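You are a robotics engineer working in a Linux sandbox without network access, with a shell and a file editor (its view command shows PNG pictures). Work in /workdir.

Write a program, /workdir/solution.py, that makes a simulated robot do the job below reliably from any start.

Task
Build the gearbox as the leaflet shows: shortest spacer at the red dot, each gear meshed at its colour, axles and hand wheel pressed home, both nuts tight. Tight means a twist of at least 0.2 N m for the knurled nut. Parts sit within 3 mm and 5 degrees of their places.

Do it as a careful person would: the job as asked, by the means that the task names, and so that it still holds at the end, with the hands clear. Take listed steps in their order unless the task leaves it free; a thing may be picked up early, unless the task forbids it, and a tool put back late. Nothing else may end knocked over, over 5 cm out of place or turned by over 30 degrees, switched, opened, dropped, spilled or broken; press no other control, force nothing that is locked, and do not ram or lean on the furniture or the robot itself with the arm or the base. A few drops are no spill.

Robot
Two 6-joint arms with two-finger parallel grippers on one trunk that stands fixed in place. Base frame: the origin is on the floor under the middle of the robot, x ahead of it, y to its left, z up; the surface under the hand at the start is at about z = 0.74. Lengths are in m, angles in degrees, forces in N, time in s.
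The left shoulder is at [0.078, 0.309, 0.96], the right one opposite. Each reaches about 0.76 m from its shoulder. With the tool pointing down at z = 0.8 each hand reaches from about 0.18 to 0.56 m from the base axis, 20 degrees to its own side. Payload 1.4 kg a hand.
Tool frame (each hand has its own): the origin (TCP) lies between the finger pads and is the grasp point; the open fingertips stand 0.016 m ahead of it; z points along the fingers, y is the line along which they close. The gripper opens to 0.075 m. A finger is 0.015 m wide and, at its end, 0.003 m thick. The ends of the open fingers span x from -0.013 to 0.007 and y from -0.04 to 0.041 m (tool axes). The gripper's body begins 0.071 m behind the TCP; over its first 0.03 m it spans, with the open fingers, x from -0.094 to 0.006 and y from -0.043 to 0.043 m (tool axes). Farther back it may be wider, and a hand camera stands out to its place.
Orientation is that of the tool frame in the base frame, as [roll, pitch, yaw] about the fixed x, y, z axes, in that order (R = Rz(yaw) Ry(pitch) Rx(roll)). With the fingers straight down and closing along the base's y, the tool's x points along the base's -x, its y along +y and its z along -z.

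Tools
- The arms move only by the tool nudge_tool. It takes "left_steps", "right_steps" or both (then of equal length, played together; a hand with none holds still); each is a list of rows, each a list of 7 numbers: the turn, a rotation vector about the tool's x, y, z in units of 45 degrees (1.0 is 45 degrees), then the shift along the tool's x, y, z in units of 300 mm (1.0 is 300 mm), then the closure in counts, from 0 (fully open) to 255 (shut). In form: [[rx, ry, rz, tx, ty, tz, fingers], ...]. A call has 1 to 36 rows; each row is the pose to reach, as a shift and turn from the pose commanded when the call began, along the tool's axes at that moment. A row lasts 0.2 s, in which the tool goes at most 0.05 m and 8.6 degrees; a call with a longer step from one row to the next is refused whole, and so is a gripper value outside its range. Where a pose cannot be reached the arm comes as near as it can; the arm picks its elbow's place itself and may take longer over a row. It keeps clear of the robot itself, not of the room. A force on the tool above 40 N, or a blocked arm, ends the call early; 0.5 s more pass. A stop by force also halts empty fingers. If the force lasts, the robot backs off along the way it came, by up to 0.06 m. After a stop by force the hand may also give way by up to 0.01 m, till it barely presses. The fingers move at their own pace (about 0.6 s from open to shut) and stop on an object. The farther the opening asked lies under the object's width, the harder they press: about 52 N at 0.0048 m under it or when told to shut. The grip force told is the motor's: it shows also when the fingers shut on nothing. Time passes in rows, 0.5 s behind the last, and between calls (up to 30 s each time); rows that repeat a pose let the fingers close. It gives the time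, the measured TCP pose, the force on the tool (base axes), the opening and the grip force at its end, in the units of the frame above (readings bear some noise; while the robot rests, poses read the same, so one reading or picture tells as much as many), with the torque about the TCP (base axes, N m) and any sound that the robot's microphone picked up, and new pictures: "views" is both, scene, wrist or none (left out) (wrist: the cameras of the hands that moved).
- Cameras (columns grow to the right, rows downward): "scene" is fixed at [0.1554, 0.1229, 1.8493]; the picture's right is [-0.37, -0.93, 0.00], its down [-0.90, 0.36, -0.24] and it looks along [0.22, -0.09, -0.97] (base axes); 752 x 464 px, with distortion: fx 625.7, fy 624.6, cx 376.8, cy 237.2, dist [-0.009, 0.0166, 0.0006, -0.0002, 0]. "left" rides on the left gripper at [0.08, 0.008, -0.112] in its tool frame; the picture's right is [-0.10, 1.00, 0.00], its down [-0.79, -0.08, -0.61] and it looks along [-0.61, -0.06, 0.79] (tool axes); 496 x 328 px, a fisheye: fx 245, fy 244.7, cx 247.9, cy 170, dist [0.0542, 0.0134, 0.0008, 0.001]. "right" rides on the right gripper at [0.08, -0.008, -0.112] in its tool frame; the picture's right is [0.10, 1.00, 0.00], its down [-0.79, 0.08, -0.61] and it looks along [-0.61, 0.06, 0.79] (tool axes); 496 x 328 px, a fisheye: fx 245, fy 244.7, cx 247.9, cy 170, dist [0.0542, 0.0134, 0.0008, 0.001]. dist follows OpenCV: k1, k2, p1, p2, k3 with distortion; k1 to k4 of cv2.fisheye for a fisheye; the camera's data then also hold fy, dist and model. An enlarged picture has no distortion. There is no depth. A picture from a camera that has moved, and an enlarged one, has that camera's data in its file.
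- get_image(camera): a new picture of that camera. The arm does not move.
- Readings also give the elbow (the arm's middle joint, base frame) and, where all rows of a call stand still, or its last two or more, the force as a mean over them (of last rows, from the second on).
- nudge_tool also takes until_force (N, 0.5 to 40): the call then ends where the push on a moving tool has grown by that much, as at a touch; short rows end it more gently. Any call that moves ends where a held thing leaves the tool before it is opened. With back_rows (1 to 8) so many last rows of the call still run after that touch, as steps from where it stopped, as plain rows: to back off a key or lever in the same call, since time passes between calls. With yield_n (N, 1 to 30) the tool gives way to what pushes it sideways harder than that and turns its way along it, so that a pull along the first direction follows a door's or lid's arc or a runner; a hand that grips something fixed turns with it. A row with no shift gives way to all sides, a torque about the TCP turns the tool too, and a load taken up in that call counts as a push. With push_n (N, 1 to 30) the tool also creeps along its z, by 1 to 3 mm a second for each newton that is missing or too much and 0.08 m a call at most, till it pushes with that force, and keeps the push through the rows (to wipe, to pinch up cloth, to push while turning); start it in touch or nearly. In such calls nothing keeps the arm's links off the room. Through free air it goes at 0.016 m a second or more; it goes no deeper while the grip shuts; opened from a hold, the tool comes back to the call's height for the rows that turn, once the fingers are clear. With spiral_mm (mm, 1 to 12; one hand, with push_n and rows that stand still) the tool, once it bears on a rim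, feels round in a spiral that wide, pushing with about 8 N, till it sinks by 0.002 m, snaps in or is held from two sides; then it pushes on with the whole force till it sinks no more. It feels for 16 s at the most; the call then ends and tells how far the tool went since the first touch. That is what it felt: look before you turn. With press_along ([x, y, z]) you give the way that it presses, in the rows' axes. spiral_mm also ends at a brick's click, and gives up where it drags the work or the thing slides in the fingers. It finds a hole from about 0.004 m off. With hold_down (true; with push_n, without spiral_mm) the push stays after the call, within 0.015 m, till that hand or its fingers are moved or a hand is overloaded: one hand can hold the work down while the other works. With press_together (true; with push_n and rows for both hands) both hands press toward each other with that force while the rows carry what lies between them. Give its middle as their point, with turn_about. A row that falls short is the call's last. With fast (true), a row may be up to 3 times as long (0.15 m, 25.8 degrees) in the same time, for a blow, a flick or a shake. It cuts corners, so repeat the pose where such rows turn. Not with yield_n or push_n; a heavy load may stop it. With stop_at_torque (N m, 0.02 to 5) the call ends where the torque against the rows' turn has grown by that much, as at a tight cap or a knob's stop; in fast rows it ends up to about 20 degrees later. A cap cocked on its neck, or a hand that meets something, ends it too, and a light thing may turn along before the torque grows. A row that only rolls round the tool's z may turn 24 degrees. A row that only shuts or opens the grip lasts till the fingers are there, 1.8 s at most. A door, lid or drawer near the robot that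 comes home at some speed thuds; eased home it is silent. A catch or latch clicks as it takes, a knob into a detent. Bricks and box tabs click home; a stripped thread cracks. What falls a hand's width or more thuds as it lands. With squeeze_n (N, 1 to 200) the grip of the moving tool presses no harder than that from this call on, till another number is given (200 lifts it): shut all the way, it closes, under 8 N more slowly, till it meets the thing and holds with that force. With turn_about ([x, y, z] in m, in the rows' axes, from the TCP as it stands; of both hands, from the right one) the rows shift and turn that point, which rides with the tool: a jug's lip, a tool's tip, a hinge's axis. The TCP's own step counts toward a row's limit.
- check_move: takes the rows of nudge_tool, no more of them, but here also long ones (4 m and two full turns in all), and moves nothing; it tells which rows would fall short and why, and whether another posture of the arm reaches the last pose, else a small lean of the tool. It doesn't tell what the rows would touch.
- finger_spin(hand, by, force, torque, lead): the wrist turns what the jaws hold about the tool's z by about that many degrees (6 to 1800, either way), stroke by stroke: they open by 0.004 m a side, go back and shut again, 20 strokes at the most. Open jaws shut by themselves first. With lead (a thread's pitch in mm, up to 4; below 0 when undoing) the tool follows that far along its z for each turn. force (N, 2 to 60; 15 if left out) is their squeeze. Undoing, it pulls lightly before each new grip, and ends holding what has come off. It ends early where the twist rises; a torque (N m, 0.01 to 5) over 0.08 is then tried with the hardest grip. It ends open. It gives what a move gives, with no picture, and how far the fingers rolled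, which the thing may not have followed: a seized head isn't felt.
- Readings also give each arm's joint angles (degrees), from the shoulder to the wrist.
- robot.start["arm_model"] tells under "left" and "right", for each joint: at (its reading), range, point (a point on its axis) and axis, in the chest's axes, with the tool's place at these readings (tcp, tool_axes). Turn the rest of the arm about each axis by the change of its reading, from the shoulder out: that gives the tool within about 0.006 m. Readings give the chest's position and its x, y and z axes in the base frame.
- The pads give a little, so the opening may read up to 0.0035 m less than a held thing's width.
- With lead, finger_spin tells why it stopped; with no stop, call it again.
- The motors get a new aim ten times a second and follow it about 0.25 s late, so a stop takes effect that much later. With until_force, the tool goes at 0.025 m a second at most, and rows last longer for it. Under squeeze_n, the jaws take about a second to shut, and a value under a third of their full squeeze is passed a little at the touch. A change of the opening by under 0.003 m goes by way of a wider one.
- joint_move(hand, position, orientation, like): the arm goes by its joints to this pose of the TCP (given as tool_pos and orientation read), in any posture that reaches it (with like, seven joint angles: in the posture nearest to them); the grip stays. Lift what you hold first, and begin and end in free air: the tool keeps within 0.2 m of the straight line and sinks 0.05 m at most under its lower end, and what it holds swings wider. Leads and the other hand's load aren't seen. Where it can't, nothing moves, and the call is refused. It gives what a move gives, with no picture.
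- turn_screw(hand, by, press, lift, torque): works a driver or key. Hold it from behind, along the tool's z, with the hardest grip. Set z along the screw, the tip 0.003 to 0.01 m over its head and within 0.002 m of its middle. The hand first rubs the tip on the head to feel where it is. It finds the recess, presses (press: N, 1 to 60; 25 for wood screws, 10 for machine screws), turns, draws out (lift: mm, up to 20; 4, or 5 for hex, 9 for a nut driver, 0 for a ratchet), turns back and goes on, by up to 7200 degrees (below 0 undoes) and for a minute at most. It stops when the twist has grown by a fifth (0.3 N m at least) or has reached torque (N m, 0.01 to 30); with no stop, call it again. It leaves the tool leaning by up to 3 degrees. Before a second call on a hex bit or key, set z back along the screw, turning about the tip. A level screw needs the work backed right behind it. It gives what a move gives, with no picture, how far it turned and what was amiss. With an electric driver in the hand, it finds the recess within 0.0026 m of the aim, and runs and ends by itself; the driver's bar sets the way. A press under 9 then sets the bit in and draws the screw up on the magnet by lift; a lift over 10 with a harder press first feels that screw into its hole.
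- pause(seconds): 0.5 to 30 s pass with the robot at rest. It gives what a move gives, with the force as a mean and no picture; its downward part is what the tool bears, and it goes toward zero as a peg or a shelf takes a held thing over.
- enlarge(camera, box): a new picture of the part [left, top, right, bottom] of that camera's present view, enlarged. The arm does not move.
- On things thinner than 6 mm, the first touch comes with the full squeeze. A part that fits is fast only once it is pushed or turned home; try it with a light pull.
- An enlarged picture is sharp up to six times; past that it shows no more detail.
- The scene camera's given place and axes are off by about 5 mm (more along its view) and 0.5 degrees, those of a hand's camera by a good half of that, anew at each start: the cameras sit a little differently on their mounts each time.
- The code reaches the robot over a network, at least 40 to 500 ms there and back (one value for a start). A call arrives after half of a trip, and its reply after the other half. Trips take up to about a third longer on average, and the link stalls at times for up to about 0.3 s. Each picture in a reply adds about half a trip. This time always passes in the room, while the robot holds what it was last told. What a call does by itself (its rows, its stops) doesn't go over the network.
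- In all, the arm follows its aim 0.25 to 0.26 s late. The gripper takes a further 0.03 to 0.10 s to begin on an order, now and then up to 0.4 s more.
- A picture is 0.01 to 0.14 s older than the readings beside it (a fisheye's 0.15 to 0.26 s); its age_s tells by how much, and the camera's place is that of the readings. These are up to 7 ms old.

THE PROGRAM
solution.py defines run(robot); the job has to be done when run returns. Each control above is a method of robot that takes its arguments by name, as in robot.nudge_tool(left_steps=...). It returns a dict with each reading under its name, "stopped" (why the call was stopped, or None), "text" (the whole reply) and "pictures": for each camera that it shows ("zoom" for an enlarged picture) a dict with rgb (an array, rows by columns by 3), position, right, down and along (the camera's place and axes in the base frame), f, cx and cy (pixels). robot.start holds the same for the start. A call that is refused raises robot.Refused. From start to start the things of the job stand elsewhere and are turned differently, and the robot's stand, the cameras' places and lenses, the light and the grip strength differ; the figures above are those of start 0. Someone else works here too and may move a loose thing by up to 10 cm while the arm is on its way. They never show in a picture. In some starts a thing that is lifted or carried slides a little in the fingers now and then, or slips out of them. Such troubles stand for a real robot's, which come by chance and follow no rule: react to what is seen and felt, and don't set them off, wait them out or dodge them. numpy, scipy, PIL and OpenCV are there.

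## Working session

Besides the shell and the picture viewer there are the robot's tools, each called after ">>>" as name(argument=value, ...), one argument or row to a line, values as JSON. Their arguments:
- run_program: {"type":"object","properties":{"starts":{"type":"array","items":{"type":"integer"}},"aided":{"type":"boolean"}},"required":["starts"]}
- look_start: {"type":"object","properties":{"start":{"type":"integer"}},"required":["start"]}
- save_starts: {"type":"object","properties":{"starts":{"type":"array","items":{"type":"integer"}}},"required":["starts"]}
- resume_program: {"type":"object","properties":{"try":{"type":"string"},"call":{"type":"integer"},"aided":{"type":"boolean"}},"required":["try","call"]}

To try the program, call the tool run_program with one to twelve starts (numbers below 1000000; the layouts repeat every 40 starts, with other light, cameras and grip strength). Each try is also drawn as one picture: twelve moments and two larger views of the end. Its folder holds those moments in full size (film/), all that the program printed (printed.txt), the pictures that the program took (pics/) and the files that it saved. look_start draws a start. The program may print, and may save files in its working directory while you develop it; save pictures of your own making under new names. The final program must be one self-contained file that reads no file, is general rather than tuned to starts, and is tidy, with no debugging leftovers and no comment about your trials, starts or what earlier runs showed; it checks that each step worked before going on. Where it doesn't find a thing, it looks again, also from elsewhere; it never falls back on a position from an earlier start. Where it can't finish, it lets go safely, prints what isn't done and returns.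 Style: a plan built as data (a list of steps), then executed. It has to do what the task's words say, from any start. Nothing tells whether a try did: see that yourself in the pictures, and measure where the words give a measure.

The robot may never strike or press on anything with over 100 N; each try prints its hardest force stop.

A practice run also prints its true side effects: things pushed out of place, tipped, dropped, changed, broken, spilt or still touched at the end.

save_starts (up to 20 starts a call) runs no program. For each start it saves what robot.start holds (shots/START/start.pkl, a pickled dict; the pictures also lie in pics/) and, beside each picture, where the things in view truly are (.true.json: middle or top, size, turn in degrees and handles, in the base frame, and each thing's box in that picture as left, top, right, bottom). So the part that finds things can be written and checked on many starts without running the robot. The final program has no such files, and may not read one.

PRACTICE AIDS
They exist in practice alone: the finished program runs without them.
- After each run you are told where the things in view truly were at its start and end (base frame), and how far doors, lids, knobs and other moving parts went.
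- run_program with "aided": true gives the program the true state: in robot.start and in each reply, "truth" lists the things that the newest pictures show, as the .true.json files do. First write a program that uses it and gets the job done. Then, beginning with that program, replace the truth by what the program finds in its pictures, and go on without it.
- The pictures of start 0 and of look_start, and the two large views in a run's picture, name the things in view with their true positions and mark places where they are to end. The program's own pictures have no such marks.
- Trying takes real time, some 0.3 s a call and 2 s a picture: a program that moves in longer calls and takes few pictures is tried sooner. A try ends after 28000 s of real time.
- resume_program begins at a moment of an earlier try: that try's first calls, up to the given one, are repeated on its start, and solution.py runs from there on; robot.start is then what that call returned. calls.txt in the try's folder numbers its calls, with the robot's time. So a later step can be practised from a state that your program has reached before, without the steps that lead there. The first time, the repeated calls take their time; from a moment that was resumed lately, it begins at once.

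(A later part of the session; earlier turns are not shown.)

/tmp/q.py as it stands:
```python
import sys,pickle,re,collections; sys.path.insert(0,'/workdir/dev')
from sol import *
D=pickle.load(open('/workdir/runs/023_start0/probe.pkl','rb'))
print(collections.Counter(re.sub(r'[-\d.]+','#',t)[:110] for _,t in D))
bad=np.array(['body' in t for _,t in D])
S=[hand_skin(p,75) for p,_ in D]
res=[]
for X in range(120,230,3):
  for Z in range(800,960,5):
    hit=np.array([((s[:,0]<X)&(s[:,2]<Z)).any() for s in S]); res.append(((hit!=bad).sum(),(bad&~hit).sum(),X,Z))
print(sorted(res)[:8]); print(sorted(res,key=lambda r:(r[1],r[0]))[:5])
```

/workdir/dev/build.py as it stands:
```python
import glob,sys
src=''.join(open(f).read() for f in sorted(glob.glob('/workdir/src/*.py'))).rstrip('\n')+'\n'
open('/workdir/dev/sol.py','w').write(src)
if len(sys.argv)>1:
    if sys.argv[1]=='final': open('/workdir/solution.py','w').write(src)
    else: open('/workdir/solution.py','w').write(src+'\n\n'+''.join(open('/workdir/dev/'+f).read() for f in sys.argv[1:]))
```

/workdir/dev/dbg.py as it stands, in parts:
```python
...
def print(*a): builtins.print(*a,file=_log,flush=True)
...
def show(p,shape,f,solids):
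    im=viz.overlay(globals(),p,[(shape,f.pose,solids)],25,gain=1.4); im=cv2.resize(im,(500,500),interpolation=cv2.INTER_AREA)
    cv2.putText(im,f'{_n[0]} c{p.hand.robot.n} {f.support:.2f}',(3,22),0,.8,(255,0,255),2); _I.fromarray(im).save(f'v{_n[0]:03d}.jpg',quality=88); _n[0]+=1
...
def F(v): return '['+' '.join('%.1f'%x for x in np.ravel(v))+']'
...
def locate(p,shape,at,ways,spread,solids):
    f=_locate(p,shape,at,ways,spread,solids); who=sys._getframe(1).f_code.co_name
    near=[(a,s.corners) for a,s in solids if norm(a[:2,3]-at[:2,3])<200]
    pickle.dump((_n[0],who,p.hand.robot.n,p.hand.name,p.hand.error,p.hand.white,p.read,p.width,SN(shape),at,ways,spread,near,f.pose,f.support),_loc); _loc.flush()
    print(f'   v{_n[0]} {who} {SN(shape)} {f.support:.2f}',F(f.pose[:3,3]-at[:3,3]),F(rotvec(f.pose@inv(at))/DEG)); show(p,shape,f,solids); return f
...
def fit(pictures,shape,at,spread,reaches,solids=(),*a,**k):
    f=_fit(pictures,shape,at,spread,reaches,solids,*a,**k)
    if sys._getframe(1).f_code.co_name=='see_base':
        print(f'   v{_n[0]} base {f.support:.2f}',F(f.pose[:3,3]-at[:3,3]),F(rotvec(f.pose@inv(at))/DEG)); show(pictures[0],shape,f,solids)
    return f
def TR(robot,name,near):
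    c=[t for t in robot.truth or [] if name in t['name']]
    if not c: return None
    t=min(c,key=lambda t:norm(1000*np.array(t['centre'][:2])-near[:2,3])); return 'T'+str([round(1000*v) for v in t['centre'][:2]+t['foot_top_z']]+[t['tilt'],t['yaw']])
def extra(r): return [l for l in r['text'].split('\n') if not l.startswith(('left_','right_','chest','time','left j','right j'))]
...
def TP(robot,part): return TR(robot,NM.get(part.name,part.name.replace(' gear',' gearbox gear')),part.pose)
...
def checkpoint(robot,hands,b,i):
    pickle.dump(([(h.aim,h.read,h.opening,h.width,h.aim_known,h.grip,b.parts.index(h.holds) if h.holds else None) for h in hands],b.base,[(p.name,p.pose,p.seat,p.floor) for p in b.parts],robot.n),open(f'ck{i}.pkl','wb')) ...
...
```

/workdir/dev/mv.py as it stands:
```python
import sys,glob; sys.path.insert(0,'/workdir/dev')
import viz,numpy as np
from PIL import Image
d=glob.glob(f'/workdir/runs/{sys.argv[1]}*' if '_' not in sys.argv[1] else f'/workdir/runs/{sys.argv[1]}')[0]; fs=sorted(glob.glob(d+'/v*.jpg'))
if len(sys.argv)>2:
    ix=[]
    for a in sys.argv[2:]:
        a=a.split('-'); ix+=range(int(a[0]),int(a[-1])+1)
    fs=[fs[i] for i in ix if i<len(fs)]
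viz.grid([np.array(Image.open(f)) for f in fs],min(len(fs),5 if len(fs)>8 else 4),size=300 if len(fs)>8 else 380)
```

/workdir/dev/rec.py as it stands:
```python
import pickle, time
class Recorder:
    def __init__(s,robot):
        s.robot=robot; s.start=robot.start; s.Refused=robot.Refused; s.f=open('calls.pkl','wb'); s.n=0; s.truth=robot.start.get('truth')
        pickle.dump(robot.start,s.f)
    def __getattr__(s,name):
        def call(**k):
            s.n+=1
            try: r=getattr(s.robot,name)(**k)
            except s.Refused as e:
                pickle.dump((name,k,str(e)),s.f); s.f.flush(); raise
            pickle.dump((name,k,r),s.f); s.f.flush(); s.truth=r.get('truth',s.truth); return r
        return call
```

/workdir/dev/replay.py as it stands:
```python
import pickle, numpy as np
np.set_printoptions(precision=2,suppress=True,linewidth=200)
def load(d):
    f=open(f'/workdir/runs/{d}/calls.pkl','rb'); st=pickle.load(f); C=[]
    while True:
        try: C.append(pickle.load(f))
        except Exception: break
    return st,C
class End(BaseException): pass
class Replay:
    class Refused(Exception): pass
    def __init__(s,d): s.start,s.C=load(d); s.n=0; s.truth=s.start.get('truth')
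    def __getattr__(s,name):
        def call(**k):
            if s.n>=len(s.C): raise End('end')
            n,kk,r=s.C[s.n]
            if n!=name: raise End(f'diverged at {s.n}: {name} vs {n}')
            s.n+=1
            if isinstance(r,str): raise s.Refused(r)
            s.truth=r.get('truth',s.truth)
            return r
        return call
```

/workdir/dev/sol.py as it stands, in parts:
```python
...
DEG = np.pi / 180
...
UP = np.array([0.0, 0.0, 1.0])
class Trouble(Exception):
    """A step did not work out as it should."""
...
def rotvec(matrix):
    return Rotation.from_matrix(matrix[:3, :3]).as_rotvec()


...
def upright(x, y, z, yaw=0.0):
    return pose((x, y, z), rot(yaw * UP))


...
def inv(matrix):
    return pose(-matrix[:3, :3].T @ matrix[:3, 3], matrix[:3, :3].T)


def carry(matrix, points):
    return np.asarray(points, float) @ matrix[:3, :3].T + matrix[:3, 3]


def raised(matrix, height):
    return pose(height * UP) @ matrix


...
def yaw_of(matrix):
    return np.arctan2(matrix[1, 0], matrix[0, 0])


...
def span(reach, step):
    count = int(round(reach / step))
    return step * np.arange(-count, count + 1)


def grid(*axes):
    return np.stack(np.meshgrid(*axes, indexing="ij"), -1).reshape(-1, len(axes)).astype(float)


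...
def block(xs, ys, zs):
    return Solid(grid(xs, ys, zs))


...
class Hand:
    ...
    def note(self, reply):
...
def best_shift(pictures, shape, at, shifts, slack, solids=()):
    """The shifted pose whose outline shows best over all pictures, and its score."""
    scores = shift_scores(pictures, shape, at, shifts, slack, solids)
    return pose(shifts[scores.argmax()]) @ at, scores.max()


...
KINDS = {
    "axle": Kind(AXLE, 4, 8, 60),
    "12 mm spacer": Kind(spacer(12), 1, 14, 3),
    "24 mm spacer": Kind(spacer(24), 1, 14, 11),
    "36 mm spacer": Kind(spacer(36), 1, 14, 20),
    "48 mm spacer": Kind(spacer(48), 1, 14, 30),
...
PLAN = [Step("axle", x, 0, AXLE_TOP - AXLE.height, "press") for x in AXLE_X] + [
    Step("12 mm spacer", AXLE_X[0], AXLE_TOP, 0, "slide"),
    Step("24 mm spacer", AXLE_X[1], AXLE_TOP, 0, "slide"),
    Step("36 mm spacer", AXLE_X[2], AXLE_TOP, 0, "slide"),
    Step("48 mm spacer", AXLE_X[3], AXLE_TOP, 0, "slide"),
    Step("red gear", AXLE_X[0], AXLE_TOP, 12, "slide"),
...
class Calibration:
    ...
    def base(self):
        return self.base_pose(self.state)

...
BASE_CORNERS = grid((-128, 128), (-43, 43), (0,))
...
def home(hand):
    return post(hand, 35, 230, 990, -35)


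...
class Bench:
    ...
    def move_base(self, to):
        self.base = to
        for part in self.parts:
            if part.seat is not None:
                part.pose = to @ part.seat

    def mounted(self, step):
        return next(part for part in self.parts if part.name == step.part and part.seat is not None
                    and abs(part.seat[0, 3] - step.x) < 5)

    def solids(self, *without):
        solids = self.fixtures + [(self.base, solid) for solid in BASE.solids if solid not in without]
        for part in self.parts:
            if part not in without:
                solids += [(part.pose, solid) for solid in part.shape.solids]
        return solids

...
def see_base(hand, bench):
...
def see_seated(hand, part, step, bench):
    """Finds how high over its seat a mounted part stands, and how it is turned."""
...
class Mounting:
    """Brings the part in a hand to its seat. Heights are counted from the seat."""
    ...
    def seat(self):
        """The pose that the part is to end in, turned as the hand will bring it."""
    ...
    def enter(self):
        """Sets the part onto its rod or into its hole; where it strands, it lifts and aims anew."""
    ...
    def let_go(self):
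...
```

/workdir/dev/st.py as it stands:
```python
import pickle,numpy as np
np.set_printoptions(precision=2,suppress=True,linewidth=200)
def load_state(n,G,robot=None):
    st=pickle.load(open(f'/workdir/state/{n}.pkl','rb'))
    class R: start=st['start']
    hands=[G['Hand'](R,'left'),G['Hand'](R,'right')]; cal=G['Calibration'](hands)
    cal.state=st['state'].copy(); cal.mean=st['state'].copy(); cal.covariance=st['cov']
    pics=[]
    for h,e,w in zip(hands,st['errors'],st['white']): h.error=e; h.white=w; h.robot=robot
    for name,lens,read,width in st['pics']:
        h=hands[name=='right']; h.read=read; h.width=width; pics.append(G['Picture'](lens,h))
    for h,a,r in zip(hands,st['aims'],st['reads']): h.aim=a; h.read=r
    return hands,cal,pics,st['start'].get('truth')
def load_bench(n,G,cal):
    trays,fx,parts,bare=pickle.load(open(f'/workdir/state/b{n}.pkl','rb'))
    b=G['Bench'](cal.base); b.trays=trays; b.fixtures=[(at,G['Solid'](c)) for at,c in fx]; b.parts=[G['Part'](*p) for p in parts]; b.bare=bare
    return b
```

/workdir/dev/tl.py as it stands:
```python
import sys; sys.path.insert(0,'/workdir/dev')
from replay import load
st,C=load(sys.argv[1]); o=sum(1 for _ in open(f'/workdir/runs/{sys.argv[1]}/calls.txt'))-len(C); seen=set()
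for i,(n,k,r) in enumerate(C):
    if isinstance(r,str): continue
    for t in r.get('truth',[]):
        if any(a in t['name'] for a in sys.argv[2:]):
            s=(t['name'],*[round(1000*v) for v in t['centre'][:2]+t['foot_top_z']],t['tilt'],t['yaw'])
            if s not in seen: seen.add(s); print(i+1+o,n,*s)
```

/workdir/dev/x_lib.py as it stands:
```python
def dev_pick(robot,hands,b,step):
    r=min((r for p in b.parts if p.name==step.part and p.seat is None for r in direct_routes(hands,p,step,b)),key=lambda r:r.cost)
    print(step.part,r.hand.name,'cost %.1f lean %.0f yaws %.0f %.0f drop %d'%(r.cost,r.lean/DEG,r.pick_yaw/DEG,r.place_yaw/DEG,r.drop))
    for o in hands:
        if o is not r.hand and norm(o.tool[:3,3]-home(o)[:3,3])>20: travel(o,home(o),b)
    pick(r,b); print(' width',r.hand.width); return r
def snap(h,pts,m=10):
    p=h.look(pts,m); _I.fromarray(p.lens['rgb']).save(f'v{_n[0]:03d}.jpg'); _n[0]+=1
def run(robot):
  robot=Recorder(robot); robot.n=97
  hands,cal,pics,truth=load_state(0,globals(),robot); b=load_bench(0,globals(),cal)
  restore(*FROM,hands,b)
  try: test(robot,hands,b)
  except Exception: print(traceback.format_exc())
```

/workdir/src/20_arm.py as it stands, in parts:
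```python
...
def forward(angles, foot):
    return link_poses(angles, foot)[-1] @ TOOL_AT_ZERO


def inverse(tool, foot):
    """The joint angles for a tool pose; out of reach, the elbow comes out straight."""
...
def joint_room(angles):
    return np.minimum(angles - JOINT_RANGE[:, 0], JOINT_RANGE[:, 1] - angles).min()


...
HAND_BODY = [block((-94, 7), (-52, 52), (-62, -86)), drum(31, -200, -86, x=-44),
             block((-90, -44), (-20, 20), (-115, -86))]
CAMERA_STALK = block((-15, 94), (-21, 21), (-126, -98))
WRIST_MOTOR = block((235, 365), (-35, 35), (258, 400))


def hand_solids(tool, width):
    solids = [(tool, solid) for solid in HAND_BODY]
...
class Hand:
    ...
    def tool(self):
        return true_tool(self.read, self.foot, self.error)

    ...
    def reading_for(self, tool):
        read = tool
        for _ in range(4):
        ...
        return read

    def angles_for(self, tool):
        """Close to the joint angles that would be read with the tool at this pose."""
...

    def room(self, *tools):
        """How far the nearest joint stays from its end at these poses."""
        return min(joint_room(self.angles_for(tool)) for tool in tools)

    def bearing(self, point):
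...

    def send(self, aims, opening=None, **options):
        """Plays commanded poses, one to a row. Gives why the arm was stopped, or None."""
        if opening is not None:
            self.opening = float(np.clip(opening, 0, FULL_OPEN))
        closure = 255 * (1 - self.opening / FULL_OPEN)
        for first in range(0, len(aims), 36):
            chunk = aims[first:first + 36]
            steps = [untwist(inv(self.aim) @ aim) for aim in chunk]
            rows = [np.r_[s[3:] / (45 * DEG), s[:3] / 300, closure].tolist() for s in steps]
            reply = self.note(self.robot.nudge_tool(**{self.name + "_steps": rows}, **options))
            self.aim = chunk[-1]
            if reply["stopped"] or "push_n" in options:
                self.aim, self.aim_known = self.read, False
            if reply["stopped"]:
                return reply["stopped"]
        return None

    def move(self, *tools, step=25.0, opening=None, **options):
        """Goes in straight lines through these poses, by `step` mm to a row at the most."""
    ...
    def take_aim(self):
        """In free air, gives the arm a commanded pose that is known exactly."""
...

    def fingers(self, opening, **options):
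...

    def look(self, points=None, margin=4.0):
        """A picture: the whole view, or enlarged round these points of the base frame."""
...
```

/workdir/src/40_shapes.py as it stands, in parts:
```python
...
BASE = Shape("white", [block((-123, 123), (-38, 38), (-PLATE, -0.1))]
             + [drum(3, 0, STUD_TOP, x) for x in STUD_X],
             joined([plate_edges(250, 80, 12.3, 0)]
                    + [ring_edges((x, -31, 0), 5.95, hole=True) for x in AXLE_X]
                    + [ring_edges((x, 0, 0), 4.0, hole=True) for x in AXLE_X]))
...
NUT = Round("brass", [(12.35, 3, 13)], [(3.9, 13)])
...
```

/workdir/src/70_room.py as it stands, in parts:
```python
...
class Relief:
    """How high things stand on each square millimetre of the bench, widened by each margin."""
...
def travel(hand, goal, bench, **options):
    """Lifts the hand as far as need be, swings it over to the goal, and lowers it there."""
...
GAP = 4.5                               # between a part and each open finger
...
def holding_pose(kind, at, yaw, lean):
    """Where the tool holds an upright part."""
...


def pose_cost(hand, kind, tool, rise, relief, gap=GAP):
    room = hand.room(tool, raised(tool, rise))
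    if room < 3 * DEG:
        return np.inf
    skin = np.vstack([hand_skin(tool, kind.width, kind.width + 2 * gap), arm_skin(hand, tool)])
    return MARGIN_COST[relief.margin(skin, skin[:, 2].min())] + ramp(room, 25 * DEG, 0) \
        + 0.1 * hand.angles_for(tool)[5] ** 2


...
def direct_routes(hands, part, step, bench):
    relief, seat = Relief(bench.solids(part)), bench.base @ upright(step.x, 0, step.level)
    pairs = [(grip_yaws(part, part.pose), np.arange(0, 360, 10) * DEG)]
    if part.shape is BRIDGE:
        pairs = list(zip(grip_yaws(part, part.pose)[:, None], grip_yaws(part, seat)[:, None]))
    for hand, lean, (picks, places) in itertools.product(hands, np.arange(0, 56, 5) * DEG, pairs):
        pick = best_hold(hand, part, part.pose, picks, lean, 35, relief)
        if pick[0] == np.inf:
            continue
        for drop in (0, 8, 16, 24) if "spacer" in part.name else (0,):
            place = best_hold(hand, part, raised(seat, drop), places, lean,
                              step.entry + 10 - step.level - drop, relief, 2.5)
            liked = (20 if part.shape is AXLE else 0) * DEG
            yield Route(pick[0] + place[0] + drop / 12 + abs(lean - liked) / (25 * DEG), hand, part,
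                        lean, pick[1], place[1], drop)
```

```bash
cd /workdir && cat >> /tmp/q.py <<'E'
foot=np.array([58,-300,919.])
for (p,t),s,b in zip(D,S,bad):
    d=np.minimum(162-s[:,0],860-s[:,2]); 
    if (d.max()>0)!=b: print(b,p[:3,3].round(),(inverse(p,foot)/DEG).round(),'depth %.0f'%d.max(),s[d.argmax()].round(),carry(inv(p),s[d.argmax()]).round(),re.findall(r'short by [^;]*',t))
E
python3 /tmp/q.py | tail -13; python3 -c "
import pickle
for i in (0,1,2,3): 
    s=pickle.load(open(f'/workdir/shots/{i}/start.pkl','rb')); print(s['chest position'],s['arm_model']['right']['point'][0])"
```

```text
[(np.int64(53), np.int64(0), 162, 915), (np.int64(56), np.int64(0), 162, 920), (np.int64(58), np.int64(0), 165, 910), (np.int64(58), np.int64(0), 171, 900), (np.int64(59), np.int64(0), 162, 925)]
True [ 213. -259.  868.] [ 11. -38.  66. -52.   7.  16.] depth -20 [ 182. -225.  879.] [  6.  46. -14.] ['short by 0.045 m and 10.0 degrees']
True [ 214. -262.  848.] [ 17. -36.  71. -58.  -7. -16.] depth -28 [ 189. -323.  888.] [  6. -60. -47.] ['short by 0.051 m and 7.0 degrees']
False [ 220. -503.  822.] [-63.  16.  36. -49.   5. -59.] depth 12 [ 149. -517.  848.] [-48. -52. -31.] []
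False [274.  40. 774.] [ 57.  40.   9. -58.  -8. -41.] depth 3 [159.  30. 851.] [  94.   21. -100.] []
False [ 241. -271.  782.] [  9.  -1.  66. -76. -11. -46.] depth 8 [ 137. -215.  852.] [ 94. -21. -98.] []
True [ 237. -252.  863.] [ 26. -51.  77. -66. -16. -18.] depth -11 [ 102. -275.  871.] [ 94. -21. -98.] ['short by 0.042 m and 12.0 degrees']
False [ 280. -429.  857.] [-48. -13.  63. -78.  38.  49.] depth 3 [ 151. -476.  857.] [ 94. -21. -98.] []
False [ 301. -351.  760.] [ -25.   12.   69. -105.   30.   48.] depth 3 [ 159. -409.  801.] [  94.   21. -126.] []
False [ 199. -528.  822.] [-70.  17.  35. -49.   5. -62.] depth 22 [ 138. -525.  838.] [-36. -48. -20.] []
False [ 224. -513.  828.] [-65.  15.  36. -49.   6. -69.] depth 8 [ 154. -512.  851.] [-45. -52. -29.] []
False [227. -58. 849.] [ 70.  15.  32. -41. -42. -99.] depth 2 [ 96. -18. 858.] [ 94. -21. -98.] []
False [ 208. -556.  803.] [-58.  11.  47. -79.  -6. -15.] depth 16 [ 146. -551.  842.] [  6. -58. -44.] []
[0.0, 0.0002, 0.96] [0.06, -0.3, -0.0409]
[-0.0, 0.0001, 0.9599] [0.06, -0.3, -0.0409]
[-0.0001, 0.0, 0.9601] [0.06, -0.3, -0.0409]
[0.0, -0.0, 0.96] [0.06, -0.3, -0.0409]
```

```bash
cd /workdir && cat > dev/ed.py <<'E'
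def sub(f,a,b):
    f='/workdir/'+f; s=open(f).read(); assert s.count(a)==1,(f,a,s.count(a)); open(f,'w').write(s.replace(a,b))
E
python3 - <<'E'
import sys; sys.path.insert(0,'dev')
from ed import sub
sub('src/20_arm.py','''WRIST_MOTOR = block((235, 365), (-35, 35), (258, 400))
''','''WRIST_MOTOR = block((235, 365), (-35, 35), (258, 400))
HAND_CORNERS = np.vstack([solid.corners for solid in HAND_BODY + [CAMERA_STALK]])
DECK_FRONT, DECK_TOP = 166.0, 866.0     # the robot's body, on which the arms stand
''')
sub('src/20_arm.py','''    def room(self, *tools):
        """How far the nearest joint stays from its end at these poses."""
        return min(joint_room(self.angles_for(tool)) for tool in tools)
''','''    def room(self, tool):
        """How far the nearest joint stays from its end; none if the hand would meet the body."""
        angles = self.angles_for(tool)
        x, _, z = carry(forward(angles, self.foot), HAND_CORNERS).T
        return joint_room(angles) if ((x > DECK_FRONT) | (z > DECK_TOP)).all() else 0.0
''')
sub('src/20_arm.py','''if reply["stopped"] or "push_n" in options:''','''if reply["stopped"] or "out of reach" in reply["text"]:''')
sub('src/70_room.py','room = hand.room(tool, raised(tool, rise))','room = min(hand.room(tool), hand.room(raised(tool, rise)))')
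E
cat > src/85_screw.py <<'E'
# ---------------------------------------------------------------- running a nut down

PITCH = 1.0
TWIST = 0.35                    # N m, well over what counts as tight


def widest_stroke(hands, nut, seat, bench):
    """The hand, its lean and the yaws with which one grip turns the nut farthest clockwise."""
    relief, options = Relief(bench.solids(nut)), []
    for hand, lean in itertools.product(hands, LEANS):
        def free(yaw):
            return pose_cost(hand, nut.kind, holding_pose(nut.kind, seat, yaw, lean), 18, relief) < 2.2
        for is_free, yaws in itertools.groupby(hand.bearing(seat[:3, 3]) - span(80, 8) * DEG, free):
            yaws = np.array(list(yaws))
            if is_free:
                options.append((np.ptp(yaws) - abs(lean - 15 * DEG) / 4, hand, lean, yaws))
    if not options:
        raise Trouble("no hand can turn the nut")
    return max(options, key=lambda option: option[0])[1:]


class Screwing:
    """Turns a nut that stands on its stud, stroke by stroke, until it is tight."""

    def __init__(self, hands, step, bench):
        self.step, self.bench, self.nut = step, bench, bench.mounted(step)
        self.hand, self.lean, self.yaws = widest_stroke(
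            hands, self.nut, bench.base @ upright(step.x, 0, step.level), bench)
        self.opening = self.nut.kind.width + 2 * GAP

    def hold(self, yaw):
        return holding_pose(self.nut.kind, self.nut.pose, yaw, self.lean)

    @property
    def yaw(self):
        middle = self.yaws.mean()
        return middle + yaw_of(self.hand.tool @ inv(self.hold(middle)))

    def turn_to(self, yaw, by, down=0.0, **options):
        yaws = np.linspace(self.yaw, yaw, 2 + int(abs(yaw - self.yaw) / by))[1:]
        return self.hand.send([self.hand.reading_for(raised(self.hold(each), -down)) for each in yaws],
                              **options)

    def stroke(self):
        """Gives how far the nut was turned, and whether its twist stopped the hand."""
        hand = self.hand
        self.turn_to(self.yaws[0], 15 * DEG, fast=True)
        hand.fingers(0)
        gripped = abs(hand.width + 1.3 - self.nut.kind.width) < 3
        first = self.yaw
        stopped = gripped and self.turn_to(self.yaws[-1], 7 * DEG, 1.0, stop_at_torque=TWIST)
        angle = first - self.yaw
        hand.fingers(self.opening)
        hand.take_aim()
        if not gripped:
            raise Trouble("the nut is not in the fingers")
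        self.nut.seat = raised(self.nut.seat, -PITCH * angle / (2 * np.pi))
        self.bench.move_base(self.bench.base)
        return angle, stopped


E
sed -i 's/np.arange(0, 56, 5) \* DEG, pairs/LEANS, pairs/; s/^GAP = 4.5 .*/&\nLEANS = np.arange(0, 56, 5) * DEG/' src/70_room.py
cat > dev/x_t.py <<'E'
FROM=('019_start0',14)
_tt=Screwing.turn_to
def tt(s,*a,**k):
    r=_tt(s,*a,**k); h=s.hand
    if 'stop_at_torque' in k: print(f'  c{h.robot.n} yaw %.0f'%((s.yaw-s.yaws.mean())/DEG),'w %.1f'%h.width,'off',F(h.tool[:3,3]-s.hold(s.yaw)[:3,3]),'F',F(h.force),'M',h.reply[h.name+'_moment'],*extra(h.reply))
    return r
Screwing.turn_to=tt
def test(robot,hands,b):
    step=PLAN[14]; r=dev_pick(robot,hands,b,step)
    print(' RESULT %.1f'%Mounting(r,step,b).run(),TP(robot,r.part))
    r.part.seat=upright(0,0,62); b.move_base(b.base); checkpoint(robot,hands,b,15)
    for i in (16,15):
      try:
        step=PLAN[i]; r=dev_pick(robot,hands,b,step); m=Mounting(r,step,b); h=r.hand
        m.enter(); m.let_go(); print(' RESULT',see_seated(h,r.part,step,b),TP(robot,r.part)); checkpoint(robot,hands,b,100+i)
        s=Screwing(hands,step,b); print(s.hand.name,s.lean/DEG,np.ptp(s.yaws)/DEG)
        if s.hand is not h: travel(h,home(h),b); h=s.hand
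        mid=s.hold(s.yaws.mean()); travel(h,raised(mid,18),b,opening=s.opening); see_base(h,b); h.move(s.hold(s.yaws.mean()),step=4)
        tot=0; stops=0
        for k in range(60):
            a,st=s.stroke(); tot+=a; stops=stops+1 if st else 0
            if st or k%4==3:
                s.turn_to(s.yaws.mean(),15*DEG,fast=True)
                see_base(h,b); p=h.look(carry(r.part.pose,NUT.corners),20); locate(p,NUT,r.part.pose,[8*UP],(.4,.4,9,.01,.01,0),b.solids(r.part)); print('tot %.0f'%(tot/DEG),'seat %.1f'%r.part.seat[2,3],TP(robot,r.part),TR(robot,'base',b.base))
            if stops>=3: break
        h.move(raised(h.tool,25))
      except Trouble: print(traceback.format_exc()); h.fingers(40); h.holds=None; h.move(raised(h.tool,25))
    checkpoint(robot,hands,b,17)
    step=PLAN[17]; r=dev_pick(robot,hands,b,step)
    print(' RESULT %.1f'%Mounting(r,step,b).run(),TP(robot,r.part))
    travel(r.hand,home(r.hand),b)
E
python3 dev/build.py rec.py st.py dbg.py x_lib.py x_t.py
```

```text
(no output)
```

>>> resume_program(
  try="019_start0",
  call=427,
  aided=true,
)

```text
start 0: the program ran to its end; ended at 1116 s after 248 calls; force stops 0; side effects: none; picture: runs/024_start0/film.png
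truly, at the start (base frame, m): gearbox base middle [0.424, 0.061, 0.792], turned 174.0 degrees; shortest spacer middle [0.383, 0.295, 0.75], turned 178.0 degrees; red gearbox gear middle [0.346, -0.237, 0.755], turned -90.0 degrees; short spacer middle [0.314, 0.5, 0.752], turned 44.0 degrees; blue gearbox gear middle [0.377, -0.406, 0.751], turned 102.0 degrees; long spacer middle [0.41, 0.215, 0.762], turned -141.0 degrees; green gearbox gear middle [0.346, -0.157, 0.755], turned -90.0 degrees; longest spacer middle [0.454, 0.383, 0.768], turned 7.0 degrees; orange gearbox gear middle [0.421, -0.232, 0.761], turned -90.0 degrees; gearbox pillar middle [0.62, -0.204, 0.771], turned 31.0 degrees; gearbox pillar middle [0.565, -0.028, 0.771], turned -160.0 degrees; gearbox bridge middle [0.329, 0.322, 0.759], turned -92.0 degrees; steel axle middle [0.487, 0.396, 0.788], turned -92.0 degrees; steel axle middle [0.485, 0.342, 0.788], turned -92.0 degrees; steel axle middle [0.483, 0.287, 0.788], turned -92.0 degrees; steel axle middle [0.481, 0.232, 0.788], turned -92.0 degrees
truly, at the end (base frame, m): gearbox base middle [0.424, 0.062, 0.792], turned 175.0 degrees; red gearbox gear middle [0.484, 0.057, 0.785], turned -101.0 degrees; short spacer middle [0.444, 0.06, 0.774], turned 75.0 degrees; blue gearbox gear middle [0.444, 0.061, 0.797], turned 125.0 degrees; long spacer middle [0.404, 0.064, 0.78], turned 111.0 degrees; green gearbox gear middle [0.404, 0.064, 0.809], turned -36.0 degrees; longest spacer middle [0.363, 0.068, 0.786], turned -61.0 degrees; orange gearbox gear middle [0.363, 0.068, 0.827], turned -45.0 degrees; gearbox pillar middle [0.317, 0.071, 0.793], turned 12.0 degrees; gearbox pillar middle [0.542, 0.061, 0.793], turned -150.0 degrees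; gearbox bridge middle [0.424, 0.061, 0.827], turned 175.0 degrees; steel axle middle [0.444, 0.06, 0.79], turned -131.0 degrees; steel axle middle [0.404, 0.064, 0.79], turned -131.0 degrees; steel axle middle [0.484, 0.056, 0.791], turned -111.0 degrees; knurled nut middle [0.317, 0.072, 0.836], turned 48.0 degrees; knurled nut middle [0.532, 0.052, 0.841], turned 14.0 degrees
```

```bash
cd /workdir; sed -n '/== ck 15/,$p' runs/024_start0/log.txt | grep -v ' base ' | cut -c1-230
```

```text
== ck 15 call 462
nut right cost 0.6 lean 5 yaws 20 50 drop 0
   v12 see_loose nut 0.84 [-0.6 0.4 1.3] [-0.0 -0.0 -0.0]
   v13 see_loose nut 0.78 [0.0 -0.1 1.0] [-0.0 -0.1 -0.0]
   v14 see_loose nut 0.82 [-0.2 -0.2 1.0] [-0.0 -0.0 -0.0]
 width 24.8
   v15 see_grip nut 0.92 [0.3 0.1 0.8] [0.0 -0.0 -0.0]
   v17 see_rod_top STUD 0.69 [-0.1 0.1 0.0] [-0.0 0.0 0.0]
  c476 go [28.0] off [-0.1 -1.1 26.4] F [3.9 5.7 -0.2] 
  c477 go [18.0] off [-0.5 -1.4 17.0] F [1.1 2.0 0.5] 
  c478 go [7.0] off [-0.4 -0.4 8.5] F [-0.6 -0.9 0.5] 
  c479 go [8.5] off [-0.3 0.1 8.9] F [-0.6 -2.1 -0.3] 
   v19 see_seated nut 0.89 [0.5 -1.2 7.3] [0.2 0.0 -0.0]
 RESULT 7.2538413800825765 T[317, 73, 836, 849, 0, 76.0]
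== ck 116 call 484
left 14.999999999999998 160.0
  c492 yaw -79 w 24.4 off [0.1 1.4 -0.9] F [-2.2 0.3 2.0] M [0.08, -0.14, 0.06]
  c496 yaw -79 w 24.8 off [0.3 2.0 -0.1] F [-1.6 1.4 2.8] M [0.03, -0.1, 0.05]
  c500 yaw -80 w 24.2 off [0.4 1.9 -0.3] F [-2.9 2.0 1.5] M [-0.07, -0.17, 0.04]
  c504 yaw -80 w 24.4 off [0.1 1.4 -0.7] F [2.3 -0.7 3.9] M [0.06, 0.0, 0.02]
   v22 test nut 0.57 [0.1 0.6 -1.9] [-0.9 -0.1 0.0]
tot 637 seat 73.5 T[317, 73, 834, 847, 0, 158.0] T[424, 61, 740, 844, 0, 174.0]
  c511 yaw -80 w 24.8 off [0.7 3.3 -0.5] F [-2.7 1.4 -0.7] M [0.07, -0.1, 0.06]
  c515 yaw -79 w 24.2 off [0.5 2.9 -0.3] F [-3.6 2.6 2.0] M [-0.02, -0.25, 0.03]
  c519 yaw -80 w 24.4 off [0.6 2.9 -0.3] F [-5.8 3.4 0.1] M [-0.15, -0.53, 0.03]
  c523 yaw -79 w 24.8 off [0.6 2.7 -0.0] F [-5.4 3.9 2.3] M [-0.29, -0.52, 0.06]
   v24 test nut 0.50 [0.6 0.8 -1.8] [-0.8 0.2 0.0]
tot 1275 seat 71.7 T[316, 73, 832, 845, 0, -121.0] T[424, 61, 740, 844, 0, 174.0]
  c530 yaw -80 w 24.3 off [0.6 2.5 -1.6] F [-4.7 2.8 0.1] M [-0.21, -0.27, 0.06]
  c534 yaw -79 w 24.3 off [1.2 2.8 -1.1] F [-4.3 2.2 0.6] M [0.04, -0.38, 0.04]
  c538 yaw -80 w 24.7 off [0.1 1.7 -0.2] F [-0.1 1.0 0.6] M [0.22, 0.26, 0.04]
  c542 yaw -79 w 24.4 off [0.6 2.0 -1.6] F [-3.4 2.5 0.5] M [-0.14, -0.41, 0.08]
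   v26 test nut 0.70 [-0.2 0.9 -1.6] [-0.7 -0.4 -0.0]
tot 1912 seat 69.9 T[316, 72, 831, 844, 0, -38.0] T[424, 61, 740, 844, 0, 174.0]
  c549 yaw -79 w 24.1 off [-0.1 1.9 -0.7] F [-0.6 0.8 2.2] M [0.19, 0.28, 0.07]
  c553 yaw -32 w 24.6 off [-0.4 2.4 0.3] F [-0.2 0.4 1.4] M [-0.02, -0.02, -0.07] stopped in row 17 (left hand): the torque grew by the amount asked; the commanded pose is now the measured one
   v28 test nut 0.59 [0.3 0.9 -1.3] [-0.6 0.1 -0.0]
tot 2182 seat 69.2 T[316, 72, 830, 843, 0, 53.0] T[424, 60, 740, 844, 0, 174.0]
  c561 yaw 76 w 24.1 off [-0.5 0.7 -0.1] F [-2.1 1.6 -0.2] M [-0.15, -0.07, -0.12] stopped in row 3 (left hand): the torque grew by the amount asked; the commanded pose is now the measured one
   v30 test nut 0.63 [-0.3 0.5 -2.0] [-0.5 -0.7 -0.0]
tot 2186 seat 69.2 T[316, 72, 830, 843, 0, 50.0] T[423, 60, 740, 844, 0, 174.0]
  c569 yaw 74 w 24.1 off [-1.4 0.4 -0.7] F [-1.9 2.8 -0.2] M [0.06, 0.04, -0.16] stopped in row 3 (left hand): the torque grew by the amount asked; the commanded pose is now the measured one
   v32 test nut 0.53 [-0.3 0.4 -2.0] [-0.6 -0.3 -0.0]
tot 2191 seat 69.2 T[316, 72, 830, 843, 0, 47.0] T[423, 60, 740, 844, 0, 174.0]
nut right cost 1.5 lean 30 yaws 70 40 drop 0
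   v33 see_loose nut 0.89 [-0.5 1.0 1.2] [-0.0 -0.0 -0.0]
   v34 see_loose nut 0.85 [-0.2 0.5 0.7] [-0.0 0.0 -0.0]
   v35 see_loose nut 0.87 [0.4 -2.0 0.7] [-0.0 0.0 -0.0]
   v36 see_loose nut 0.91 [0.6 -0.6 1.6] [-0.0 -0.0 -0.0]
 width 24.400000000000002
   v37 see_grip nut 0.83 [-0.1 -0.2 -0.0] [-0.2 -0.0 -0.0]
   v39 see_rod_top STUD 0.73 [0.1 1.0 0.0] [-0.1 0.0 0.0]
  c592 go [28.0] off [1.5 2.2 28.3] F [-6.5 -4.6 -1.2] 
  c593 go [18.0] off [-1.1 2.2 16.6] F [-3.5 -2.5 -2.1] 
  c594 go [7.0] off [-0.9 0.9 13.5] F [0.2 0.9 10.3] 
  c595 go [28.0] off [1.3 0.6 26.6] F [-3.4 -2.1 -1.4] 
  c596 go [18.0] off [-0.4 0.9 15.9] F [3.4 2.5 0.5] 
  c597 go [7.0] off [0.7 0.3 13.3] F [-2.2 -1.3 7.1] 
  c598 go [28.0] off [2.5 0.9 27.4] F [-2.7 -3.0 -1.2] 
   v40 see_grip nut 0.82 [0.2 0.1 -0.2] [-0.0 0.1 -0.0]
   v42 see_rod_top STUD 0.70 [0.1 0.5 0.0] [-0.0 0.1 0.0]
  c603 go [28.0] off [1.7 1.1 28.5] F [-5.8 -4.3 -1.3] 
  c604 go [18.0] off [1.2 0.7 18.7] F [0.0 -0.5 0.7] 
  c605 go [7.0] off [0.7 0.4 12.4] F [1.6 1.9 8.2] 
  c606 go [28.0] off [0.2 0.1 26.2] F [3.7 3.3 -1.0] 
  c607 go [18.0] off [0.3 1.2 18.2] F [0.7 0.8 0.8] 
  c608 go [7.0] off [-1.6 -1.7 6.1] F [1.6 1.8 -1.2] 
  c609 go [6.1] off [-1.6 -1.4 6.0] F [3.6 2.1 3.9] 
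   v44 see_seated nut 0.69 [-1.2 0.6 7.1] [-0.2 -0.4 -0.0]
 RESULT 7.135798100186207 T[531, 49, 836, 849, 0, 150.0]
== ck 115 call 614
left 40.0 144.0
  c622 yaw -72 w 24.1 off [-8.8 5.5 -13.8] F [9.0 -2.7 -5.6] M [-0.03, 0.23, -0.02]
  c626 yaw -72 w 24.4 off [-7.9 7.6 -13.4] F [3.5 -0.4 -6.7] M [0.08, 0.06, 0.03]
  c630 yaw -72 w 24.2 off [-8.2 6.2 -9.9] F [8.1 -2.7 -6.6] M [-0.01, 0.09, 0.02]
  c634 yaw -72 w 24.6 off [-7.3 7.2 -12.9] F [-1.4 0.2 -8.0] M [-0.08, 0.03, 0.09]
Traceback (most recent call last):
  File "solution.py", line 1751, in test
    see_base(h,b); p=h.look(carry(r.part.pose,NUT.corners),20); locate(p,NUT,r.part.pose,[8*UP],(.4,.4,9,.01,.01,0),b.solids(r.part)); print('tot %.0f'%(tot/DEG),'seat %.1f'%r.part.seat[2,3],TP(robot,r.part),TR(robot,'base',b.base
    ~~~~~~~~^^^^^
  File "solution.py", line 1376, in see_base

== ck 17 call 639
hand wheel right cost 0.5 lean 0 yaws 30 310 drop 0
   v47 see_loose hand wheel 0.86 [3.3 -0.1 -0.7] [-0.1 -0.0 0.0]
   v48 see_loose hand wheel 0.84 [0.3 0.2 -0.9] [-0.1 -0.0 -0.0]
 width 42.0
   v49 see_grip hand wheel 0.88 [0.1 0.1 0.3] [-0.1 0.3 -0.0]
  c650 go [26.0] off [0.7 1.5 25.8] F [-2.2 -2.6 -0.3] 
  c651 go [16.0] off [1.5 2.4 17.8] F [-0.3 0.0 -0.2] 
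  c652 go [5.0] off [0.9 0.6 9.2] F [2.3 2.1 7.3] 
  c653 go [26.0] off [1.0 1.2 23.7] F [-0.7 -0.9 -2.1] 
  c654 go [16.0] off [-0.6 1.2 15.1] F [3.2 3.1 0.2] 
  c655 go [5.0] off [0.4 0.6 9.0] F [3.2 2.0 8.3] 
  c656 go [26.0] off [1.5 0.8 24.8] F [-1.4 -1.3 -1.6] 
   v51 see_grip hand wheel 0.78 [-0.0 0.0 0.0] [0.0 0.1 -0.0]
  c660 go [26.0] off [0.1 -0.8 26.0] F [0.2 -0.5 0.1] 
  c661 go [16.0] off [0.6 -1.4 18.0] F [-0.7 0.1 0.8] 
  c662 go [5.0] off [0.3 1.0 8.7] F [2.4 1.4 7.4] 
  c663 go [26.0] off [1.3 0.9 25.5] F [-1.2 -1.2 -1.2] 
  c664 go [16.0] off [-0.1 0.8 16.1] F [-3.2 -3.7 -0.7] 
  c665 go [5.0] off [-0.8 1.2 8.6] F [2.8 2.5 7.8] 
  c666 go [-8.0] off [-1.3 3.1 5.8] F [-0.7 -4.0 18.8] 
  c667 go [-11.0] off [-1.5 3.0 -0.5] F [-0.5 -0.5 1.8] 
  c668 go [-14.0] off [-0.8 1.7 -3.2] F [-1.6 -3.9 15.6]  heard: snap
  c669 go [-3.2] off [-0.1 0.2 -0.8] F [-3.5 -3.0 1.9] 
   v54 see_seated hand wheel 0.92 [-0.0 -0.3 0.6] [0.1 -0.1 -0.0]
 RESULT 0.6 T[363, 68, 834, 850, 0, 30.0]
```

```bash
cd /workdir && cat > dev/cl.py <<'E'
import sys; sys.path.insert(0,'/workdir/dev')
from replay import load
import numpy as np,glob
d=glob.glob(f'/workdir/runs/{sys.argv[1]}*' if '_' not in sys.argv[1] else f'/workdir/runs/{sys.argv[1]}')[0]
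st,C=load(d.split('/')[-1]); o=sum(1 for _ in open(d+'/calls.txt'))-len(C)
a,b=map(int,sys.argv[2].split('-'))
for i in range(a,min(b+1,len(C)+o+1)):
    n,k,r=C[i-1-o]
    if isinstance(r,str): print(i,n,'REFUSED',r); continue
    h=k.get('hand') or k.get('camera') or ('left' if 'left_steps' in k else 'right')
    if h+'_tool_pos' not in r: print(i,n,h); continue
    ex=[l for l in r['text'].split('\n') if not l.startswith(('left_','right_','chest','time','left j','right j'))]
    print(i,n[:5],h[0],len(k.get(h+'_steps',[])),r['time'],[round(1000*v) for v in r[h+'_tool_pos']],[round(v) for v in r[h+'_joint angles']],[round(v) for v in r[h+'_ft_force']],round(1000*r[h+'_grip_width'],1),*[e[:110] for e in ex])
E
python3 dev/cl.py 024 615-640; python3 dev/tl.py 024_start0 base | tail -5; python3 dev/mv.py 024 43-46
```

```text
615 nudge r 36 999.0 [300, -427, 984] [-25, 4, 0, 99, 73, 87, -30] [3, -1, 1] 31.5
616 nudge r 3 1000.2 [256, -434, 989] [-31, -1, 0, 103, 76, 87, -32] [3, -1, 0] 31.5
617 nudge l 34 1007.7 [527, 57, 869] [27, 37, 0, 86, 20, 88, 1] [-1, 0, 1] 35.1
618 enlarge left
619 nudge l 5 1009.5 [526, 58, 851] [27, 38, 0, 88, 16, 88, 1] [1, 0, 1] 35.1
620 nudge l 5 1011.1 [527, 54, 854] [35, 65, 0, 36, 74, 128, 78] [3, -2, 0] 35.1
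621 nudge l 1 1012.1 [530, 51, 854] [35, 65, 0, 36, 72, 128, 78] [-1, 3, -1] 24.1
622 nudge l 21 1017.0 [521, 66, 842] [19, 68, 0, 32, 78, 50, -77] [9, -3, -6] 24.1
623 nudge l 1 1018.3 [530, 63, 854] [19, 68, 0, 31, 78, 50, -77] [4, 0, 0] 35.1
624 nudge l 10 1020.9 [526, 54, 853] [35, 65, 0, 35, 74, 128, 78] [-2, 3, 0] 35.1
625 nudge l 1 1021.9 [527, 51, 853] [35, 65, 0, 35, 74, 128, 78] [1, 0, 2] 24.4
626 nudge l 21 1026.7 [522, 68, 842] [19, 68, 0, 33, 78, 51, -76] [4, 0, -7] 24.4
627 nudge l 1 1028.0 [530, 62, 854] [19, 67, 0, 33, 76, 50, -76] [2, 0, 1] 35.4
628 nudge l 10 1030.6 [528, 54, 854] [35, 64, 0, 38, 72, 128, 78] [3, -2, 1] 35.4
629 nudge l 1 1031.6 [529, 52, 853] [35, 65, 0, 37, 73, 128, 78] [-3, 4, 0] 24.3
630 nudge l 21 1036.5 [522, 67, 845] [19, 67, 0, 34, 78, 50, -77] [8, -3, -7] 24.2
631 nudge l 1 1037.6 [530, 63, 852] [18, 66, 0, 34, 75, 50, -77] [-5, 1, 1] 35.2
632 nudge l 10 1040.4 [529, 52, 855] [35, 65, 0, 36, 73, 128, 78] [0, 0, 1] 35.2
633 nudge l 1 1041.4 [528, 53, 853] [35, 65, 0, 36, 73, 128, 78] [4, -3, 4] 24.6
634 nudge l 21 1046.2 [522, 68, 842] [18, 68, 0, 32, 78, 50, -77] [-1, 0, -8] 24.6
635 nudge l 1 1047.2 [530, 62, 851] [19, 67, 0, 32, 76, 50, -77] [4, -1, 0] 34.6
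636 nudge l 5 1048.8 [532, 57, 855] [26, 38, 0, 89, 14, 88, 0] [-6, 6, 8] 34.5
637 enlarge left
638 nudge l 1 1049.9 [528, 57, 850] [27, 38, 0, 89, 15, 88, 1] [-3, 1, 0] 39.6
639 nudge l 2 1050.9 [528, 56, 873] [27, 36, 0, 86, 20, 88, 1] [-1, 0, -2] 39.6
640 nudge l 35 1059.5 [251, 426, 993] [-29, 2, 0, 100, 81, 90, -27] [2, 3, 1] 39.6
552 nudge_tool gearbox base 424 60 740 844 0 174.0
560 nudge_tool gearbox base 423 60 740 844 0 174.0
622 nudge_tool gearbox base 423 62 740 845 0 175.0
623 nudge_tool gearbox base 424 62 740 844 0 175.0
630 nudge_tool gearbox base 424 62 740 846 0 175.0
```

View /tmp/a.png

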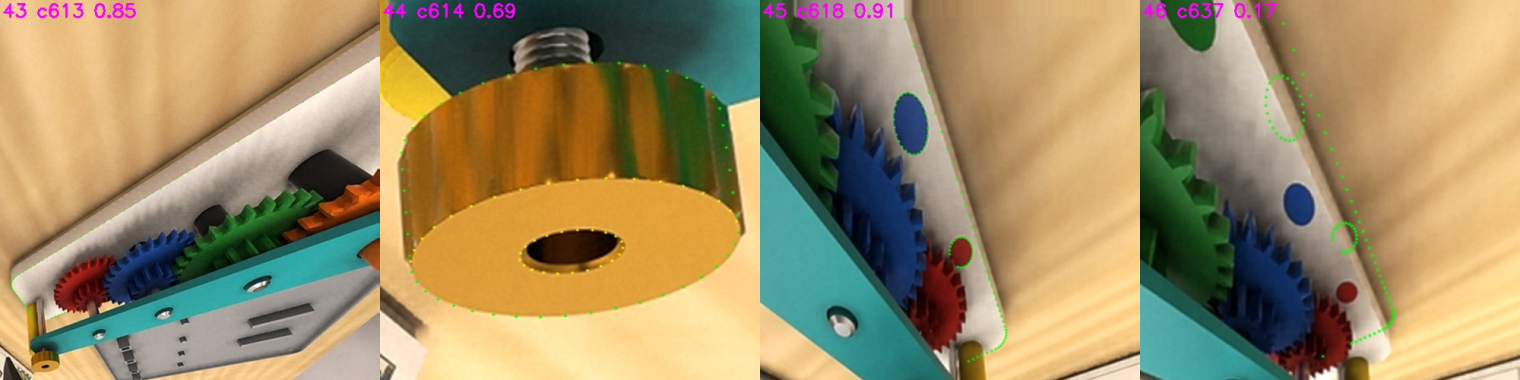

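```bash
cd /workdir && cat > /tmp/q.py <<'E'
import sys; sys.path.insert(0,'/workdir/dev')
from replay import load
from sol import *
import sol, st as S
stt,C=load('024_start0'); o=427
hands,cal,pics,truth=S.load_state(0,vars(sol)); h=hands[0]; print(h.error[:10]/DEG)
for i in list(range(619,624))+[630,631,636,638]:
    n,k,r=C[i-1-o]; h.note(r)
    print(i,r['left_joint angles'],r['left_tool_pos'],r['left_orientation'],h.tool[:3,3],r['left_grasp_force'])
    print('    ',[(t['name'][-6:],[round(1000*v) for v in t['centre']+t['foot_top_z']],t['tilt'],t['yaw']) for t in r['truth'] if any(a in t['name'] for a in ('nut','base','bridge'))])
E
python3 /tmp/q.py; ls runs/024_start0/film
```

```text
[-0.68 -0.14  0.43 -3.09  0.79 -1.35  0.06  0.    0.39  1.04]
619 [26.8, 38.2, 0.0, 88.5, 16.2, 88.2, 0.7] [0.5259, 0.0579, 0.8506] [-177.6, 37.0, 154.1] [523.94  50.76 856.38] 0.0
     [('x base', [424, 60, 792, 740, 844], 0, 174.0), ('bridge', [423, 60, 827, 824, 830], 0, 174.0), ('ed nut', [316, 72, 836, 830, 843], 0, 47.0), ('ed nut', [531, 49, 842, 836, 849], 0, 150.0)]
620 [35.2, 64.9, 0.0, 35.8, 73.8, 127.6, 77.5] [0.5271, 0.0535, 0.8542] [177.3, 37.9, -136.7] [524.85  42.82 855.77] 0.1
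     [('x base', [424, 60, 792, 740, 844], 0, 174.0), ('bridge', [423, 60, 827, 824, 830], 0, 174.0), ('ed nut', [316, 72, 836, 830, 843], 0, 47.0), ('ed nut', [531, 49, 842, 836, 849], 0, 150.0)]
621 [35.3, 64.6, 0.0, 36.5, 72.5, 128.1, 78.1] [0.5297, 0.0514, 0.8537] [178.7, 38.5, -135.5] [527.32  40.72 855.44] 51.8
     [('x base', [424, 60, 792, 740, 844], 0, 174.0), ('bridge', [423, 60, 827, 824, 830], 0, 174.0), ('ed nut', [316, 72, 836, 830, 843], 0, 47.0), ('ed nut', [531, 49, 842, 836, 849], 0, 150.0)]
622 [18.7, 68.4, 0.0, 32.2, 78.4, 50.3, -76.9] [0.521, 0.0664, 0.8419] [-170.6, 38.8, 87.4] [522.65  59.29 840.6 ] 51.9
     [('x base', [423, 62, 792, 740, 845], 0, 175.0), ('bridge', [423, 62, 827, 824, 831], 0, 175.0), ('ed nut', [316, 72, 836, 830, 843], 0, 48.0), ('ed nut', [531, 51, 843, 836, 849], 0, 6.0)]
623 [18.6, 67.9, 0.0, 30.6, 77.5, 49.7, -76.9] [0.5305, 0.0628, 0.8537] [-174.1, 40.1, 85.2] [531.96  55.55 853.03] 0.0
     [('x base', [424, 62, 792, 740, 844], 0, 175.0), ('bridge', [424, 62, 827, 824, 830], 0, 175.0), ('ed nut', [316, 72, 836, 830, 843], 0, 48.0), ('ed nut', [531, 52, 842, 836, 849], 0, 6.0)]
630 [18.6, 67.3, 0.0, 33.6, 77.5, 50.4, -76.8] [0.5216, 0.0671, 0.8449] [-171.2, 38.8, 87.1] [523.22  59.98 843.73] 51.8
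     [('x base', [424, 62, 793, 740, 846], 0, 175.0), ('bridge', [423, 61, 828, 824, 832], 0, 175.0), ('ed nut', [316, 72, 836, 830, 843], 0, 48.0), ('ed nut', [531, 52, 843, 836, 850], 0, 127.0)]
631 [18.5, 66.4, 0.0, 34.0, 75.1, 49.5, -76.6] [0.5303, 0.063, 0.8518] [-174.4, 40.4, 85.2] [531.71  55.8  851.2 ] 0.1
     [('x base', [424, 62, 792, 740, 844], 0, 175.0), ('bridge', [424, 61, 827, 824, 830], 0, 175.0), ('ed nut', [316, 72, 836, 830, 843], 0, 48.0), ('ed nut', [532, 52, 841, 835, 848], 0, 127.0)]
636 [26.5, 37.8, 0.0, 89.1, 14.1, 88.0, 0.5] [0.5322, 0.0572, 0.8552] [-177.6, 39.0, 154.1] [529.98  50.1  861.33] 0.1
     [('x base', [424, 62, 792, 740, 844], 0, 175.0), ('bridge', [424, 61, 827, 824, 830], 0, 175.0), ('ed nut', [317, 72, 836, 830, 843], 0, 48.0), ('ed nut', [532, 52, 841, 835, 848], 0, 14.0)]
638 [26.8, 38.4, 0.0, 88.8, 15.1, 88.3, 0.7] [0.5282, 0.0569, 0.8496] [-177.7, 37.7, 154.0] [526.16  49.77 855.5 ] 0.0
     [('x base', [424, 62, 792, 740, 844], 0, 175.0), ('bridge', [424, 61, 827, 824, 830], 0, 175.0), ('ed nut', [317, 72, 836, 830, 843], 0, 48.0), ('ed nut', [532, 52, 841, 835, 848], 0, 14.0)]
00_652s.png
01_687s.png
02_727s.png
03_768s.png
04_809s.png
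05_853s.png
06_853s.png
07_903s.png
08_951s.png
09_1008s.png
10_1063s.png
11_1116s.png
```

```bash
cd /workdir && cat > dev/x_t.py <<'E'
FROM=('019_start0',14)
def test(robot,hands,b):
    h=hands[0]; travel(hands[1],home(hands[1]),b)
    seat=b.base@upright(-108,0,100); base0=b.base
    hold=lambda y,l=40: holding_pose(KINDS['nut'],seat,h.bearing(seat[:3,3])+y*DEG,l*DEG)
    travel(h,hold(0),b,opening=60); last=0
    for y in (0,64,-64,-72,0,72,-72):
        h.send([h.reading_for(hold(v)) for v in np.linspace(last,y,2+abs(y-last)//7)[1:]]); last=y
        print(y,'off',F(h.tool[:3,3]-hold(y)[:3,3]),F(h.force),h.reply['left_joint angles'],*extra(h.reply))
        h.note(robot.pause(seconds=1)); print('  later',F(h.tool[:3,3]-hold(y)[:3,3]),F(h.force))
        p=h.look(carry(base0,BASE_CORNERS)); S=b.solids(*BASE.solids)
        g,_=best_shift([p],BASE,base0,grid(*[span(16,2)]*3),2,S); f=fit([p],BASE,g,(8,8,8,2*DEG,2*DEG,3*DEG),(4,2.5,1.5,.8,.5),S)
        e=base0@inv(f.pose); print('  true-model at tcp',F(carry(e,h.tool[:3,3])-h.tool[:3,3]),F(rotvec(e)/DEG),'%.2f'%f.support); show(p,BASE,f,S)
E
python3 dev/build.py rec.py st.py dbg.py x_lib.py x_t.py
```

```text
(no output)
```

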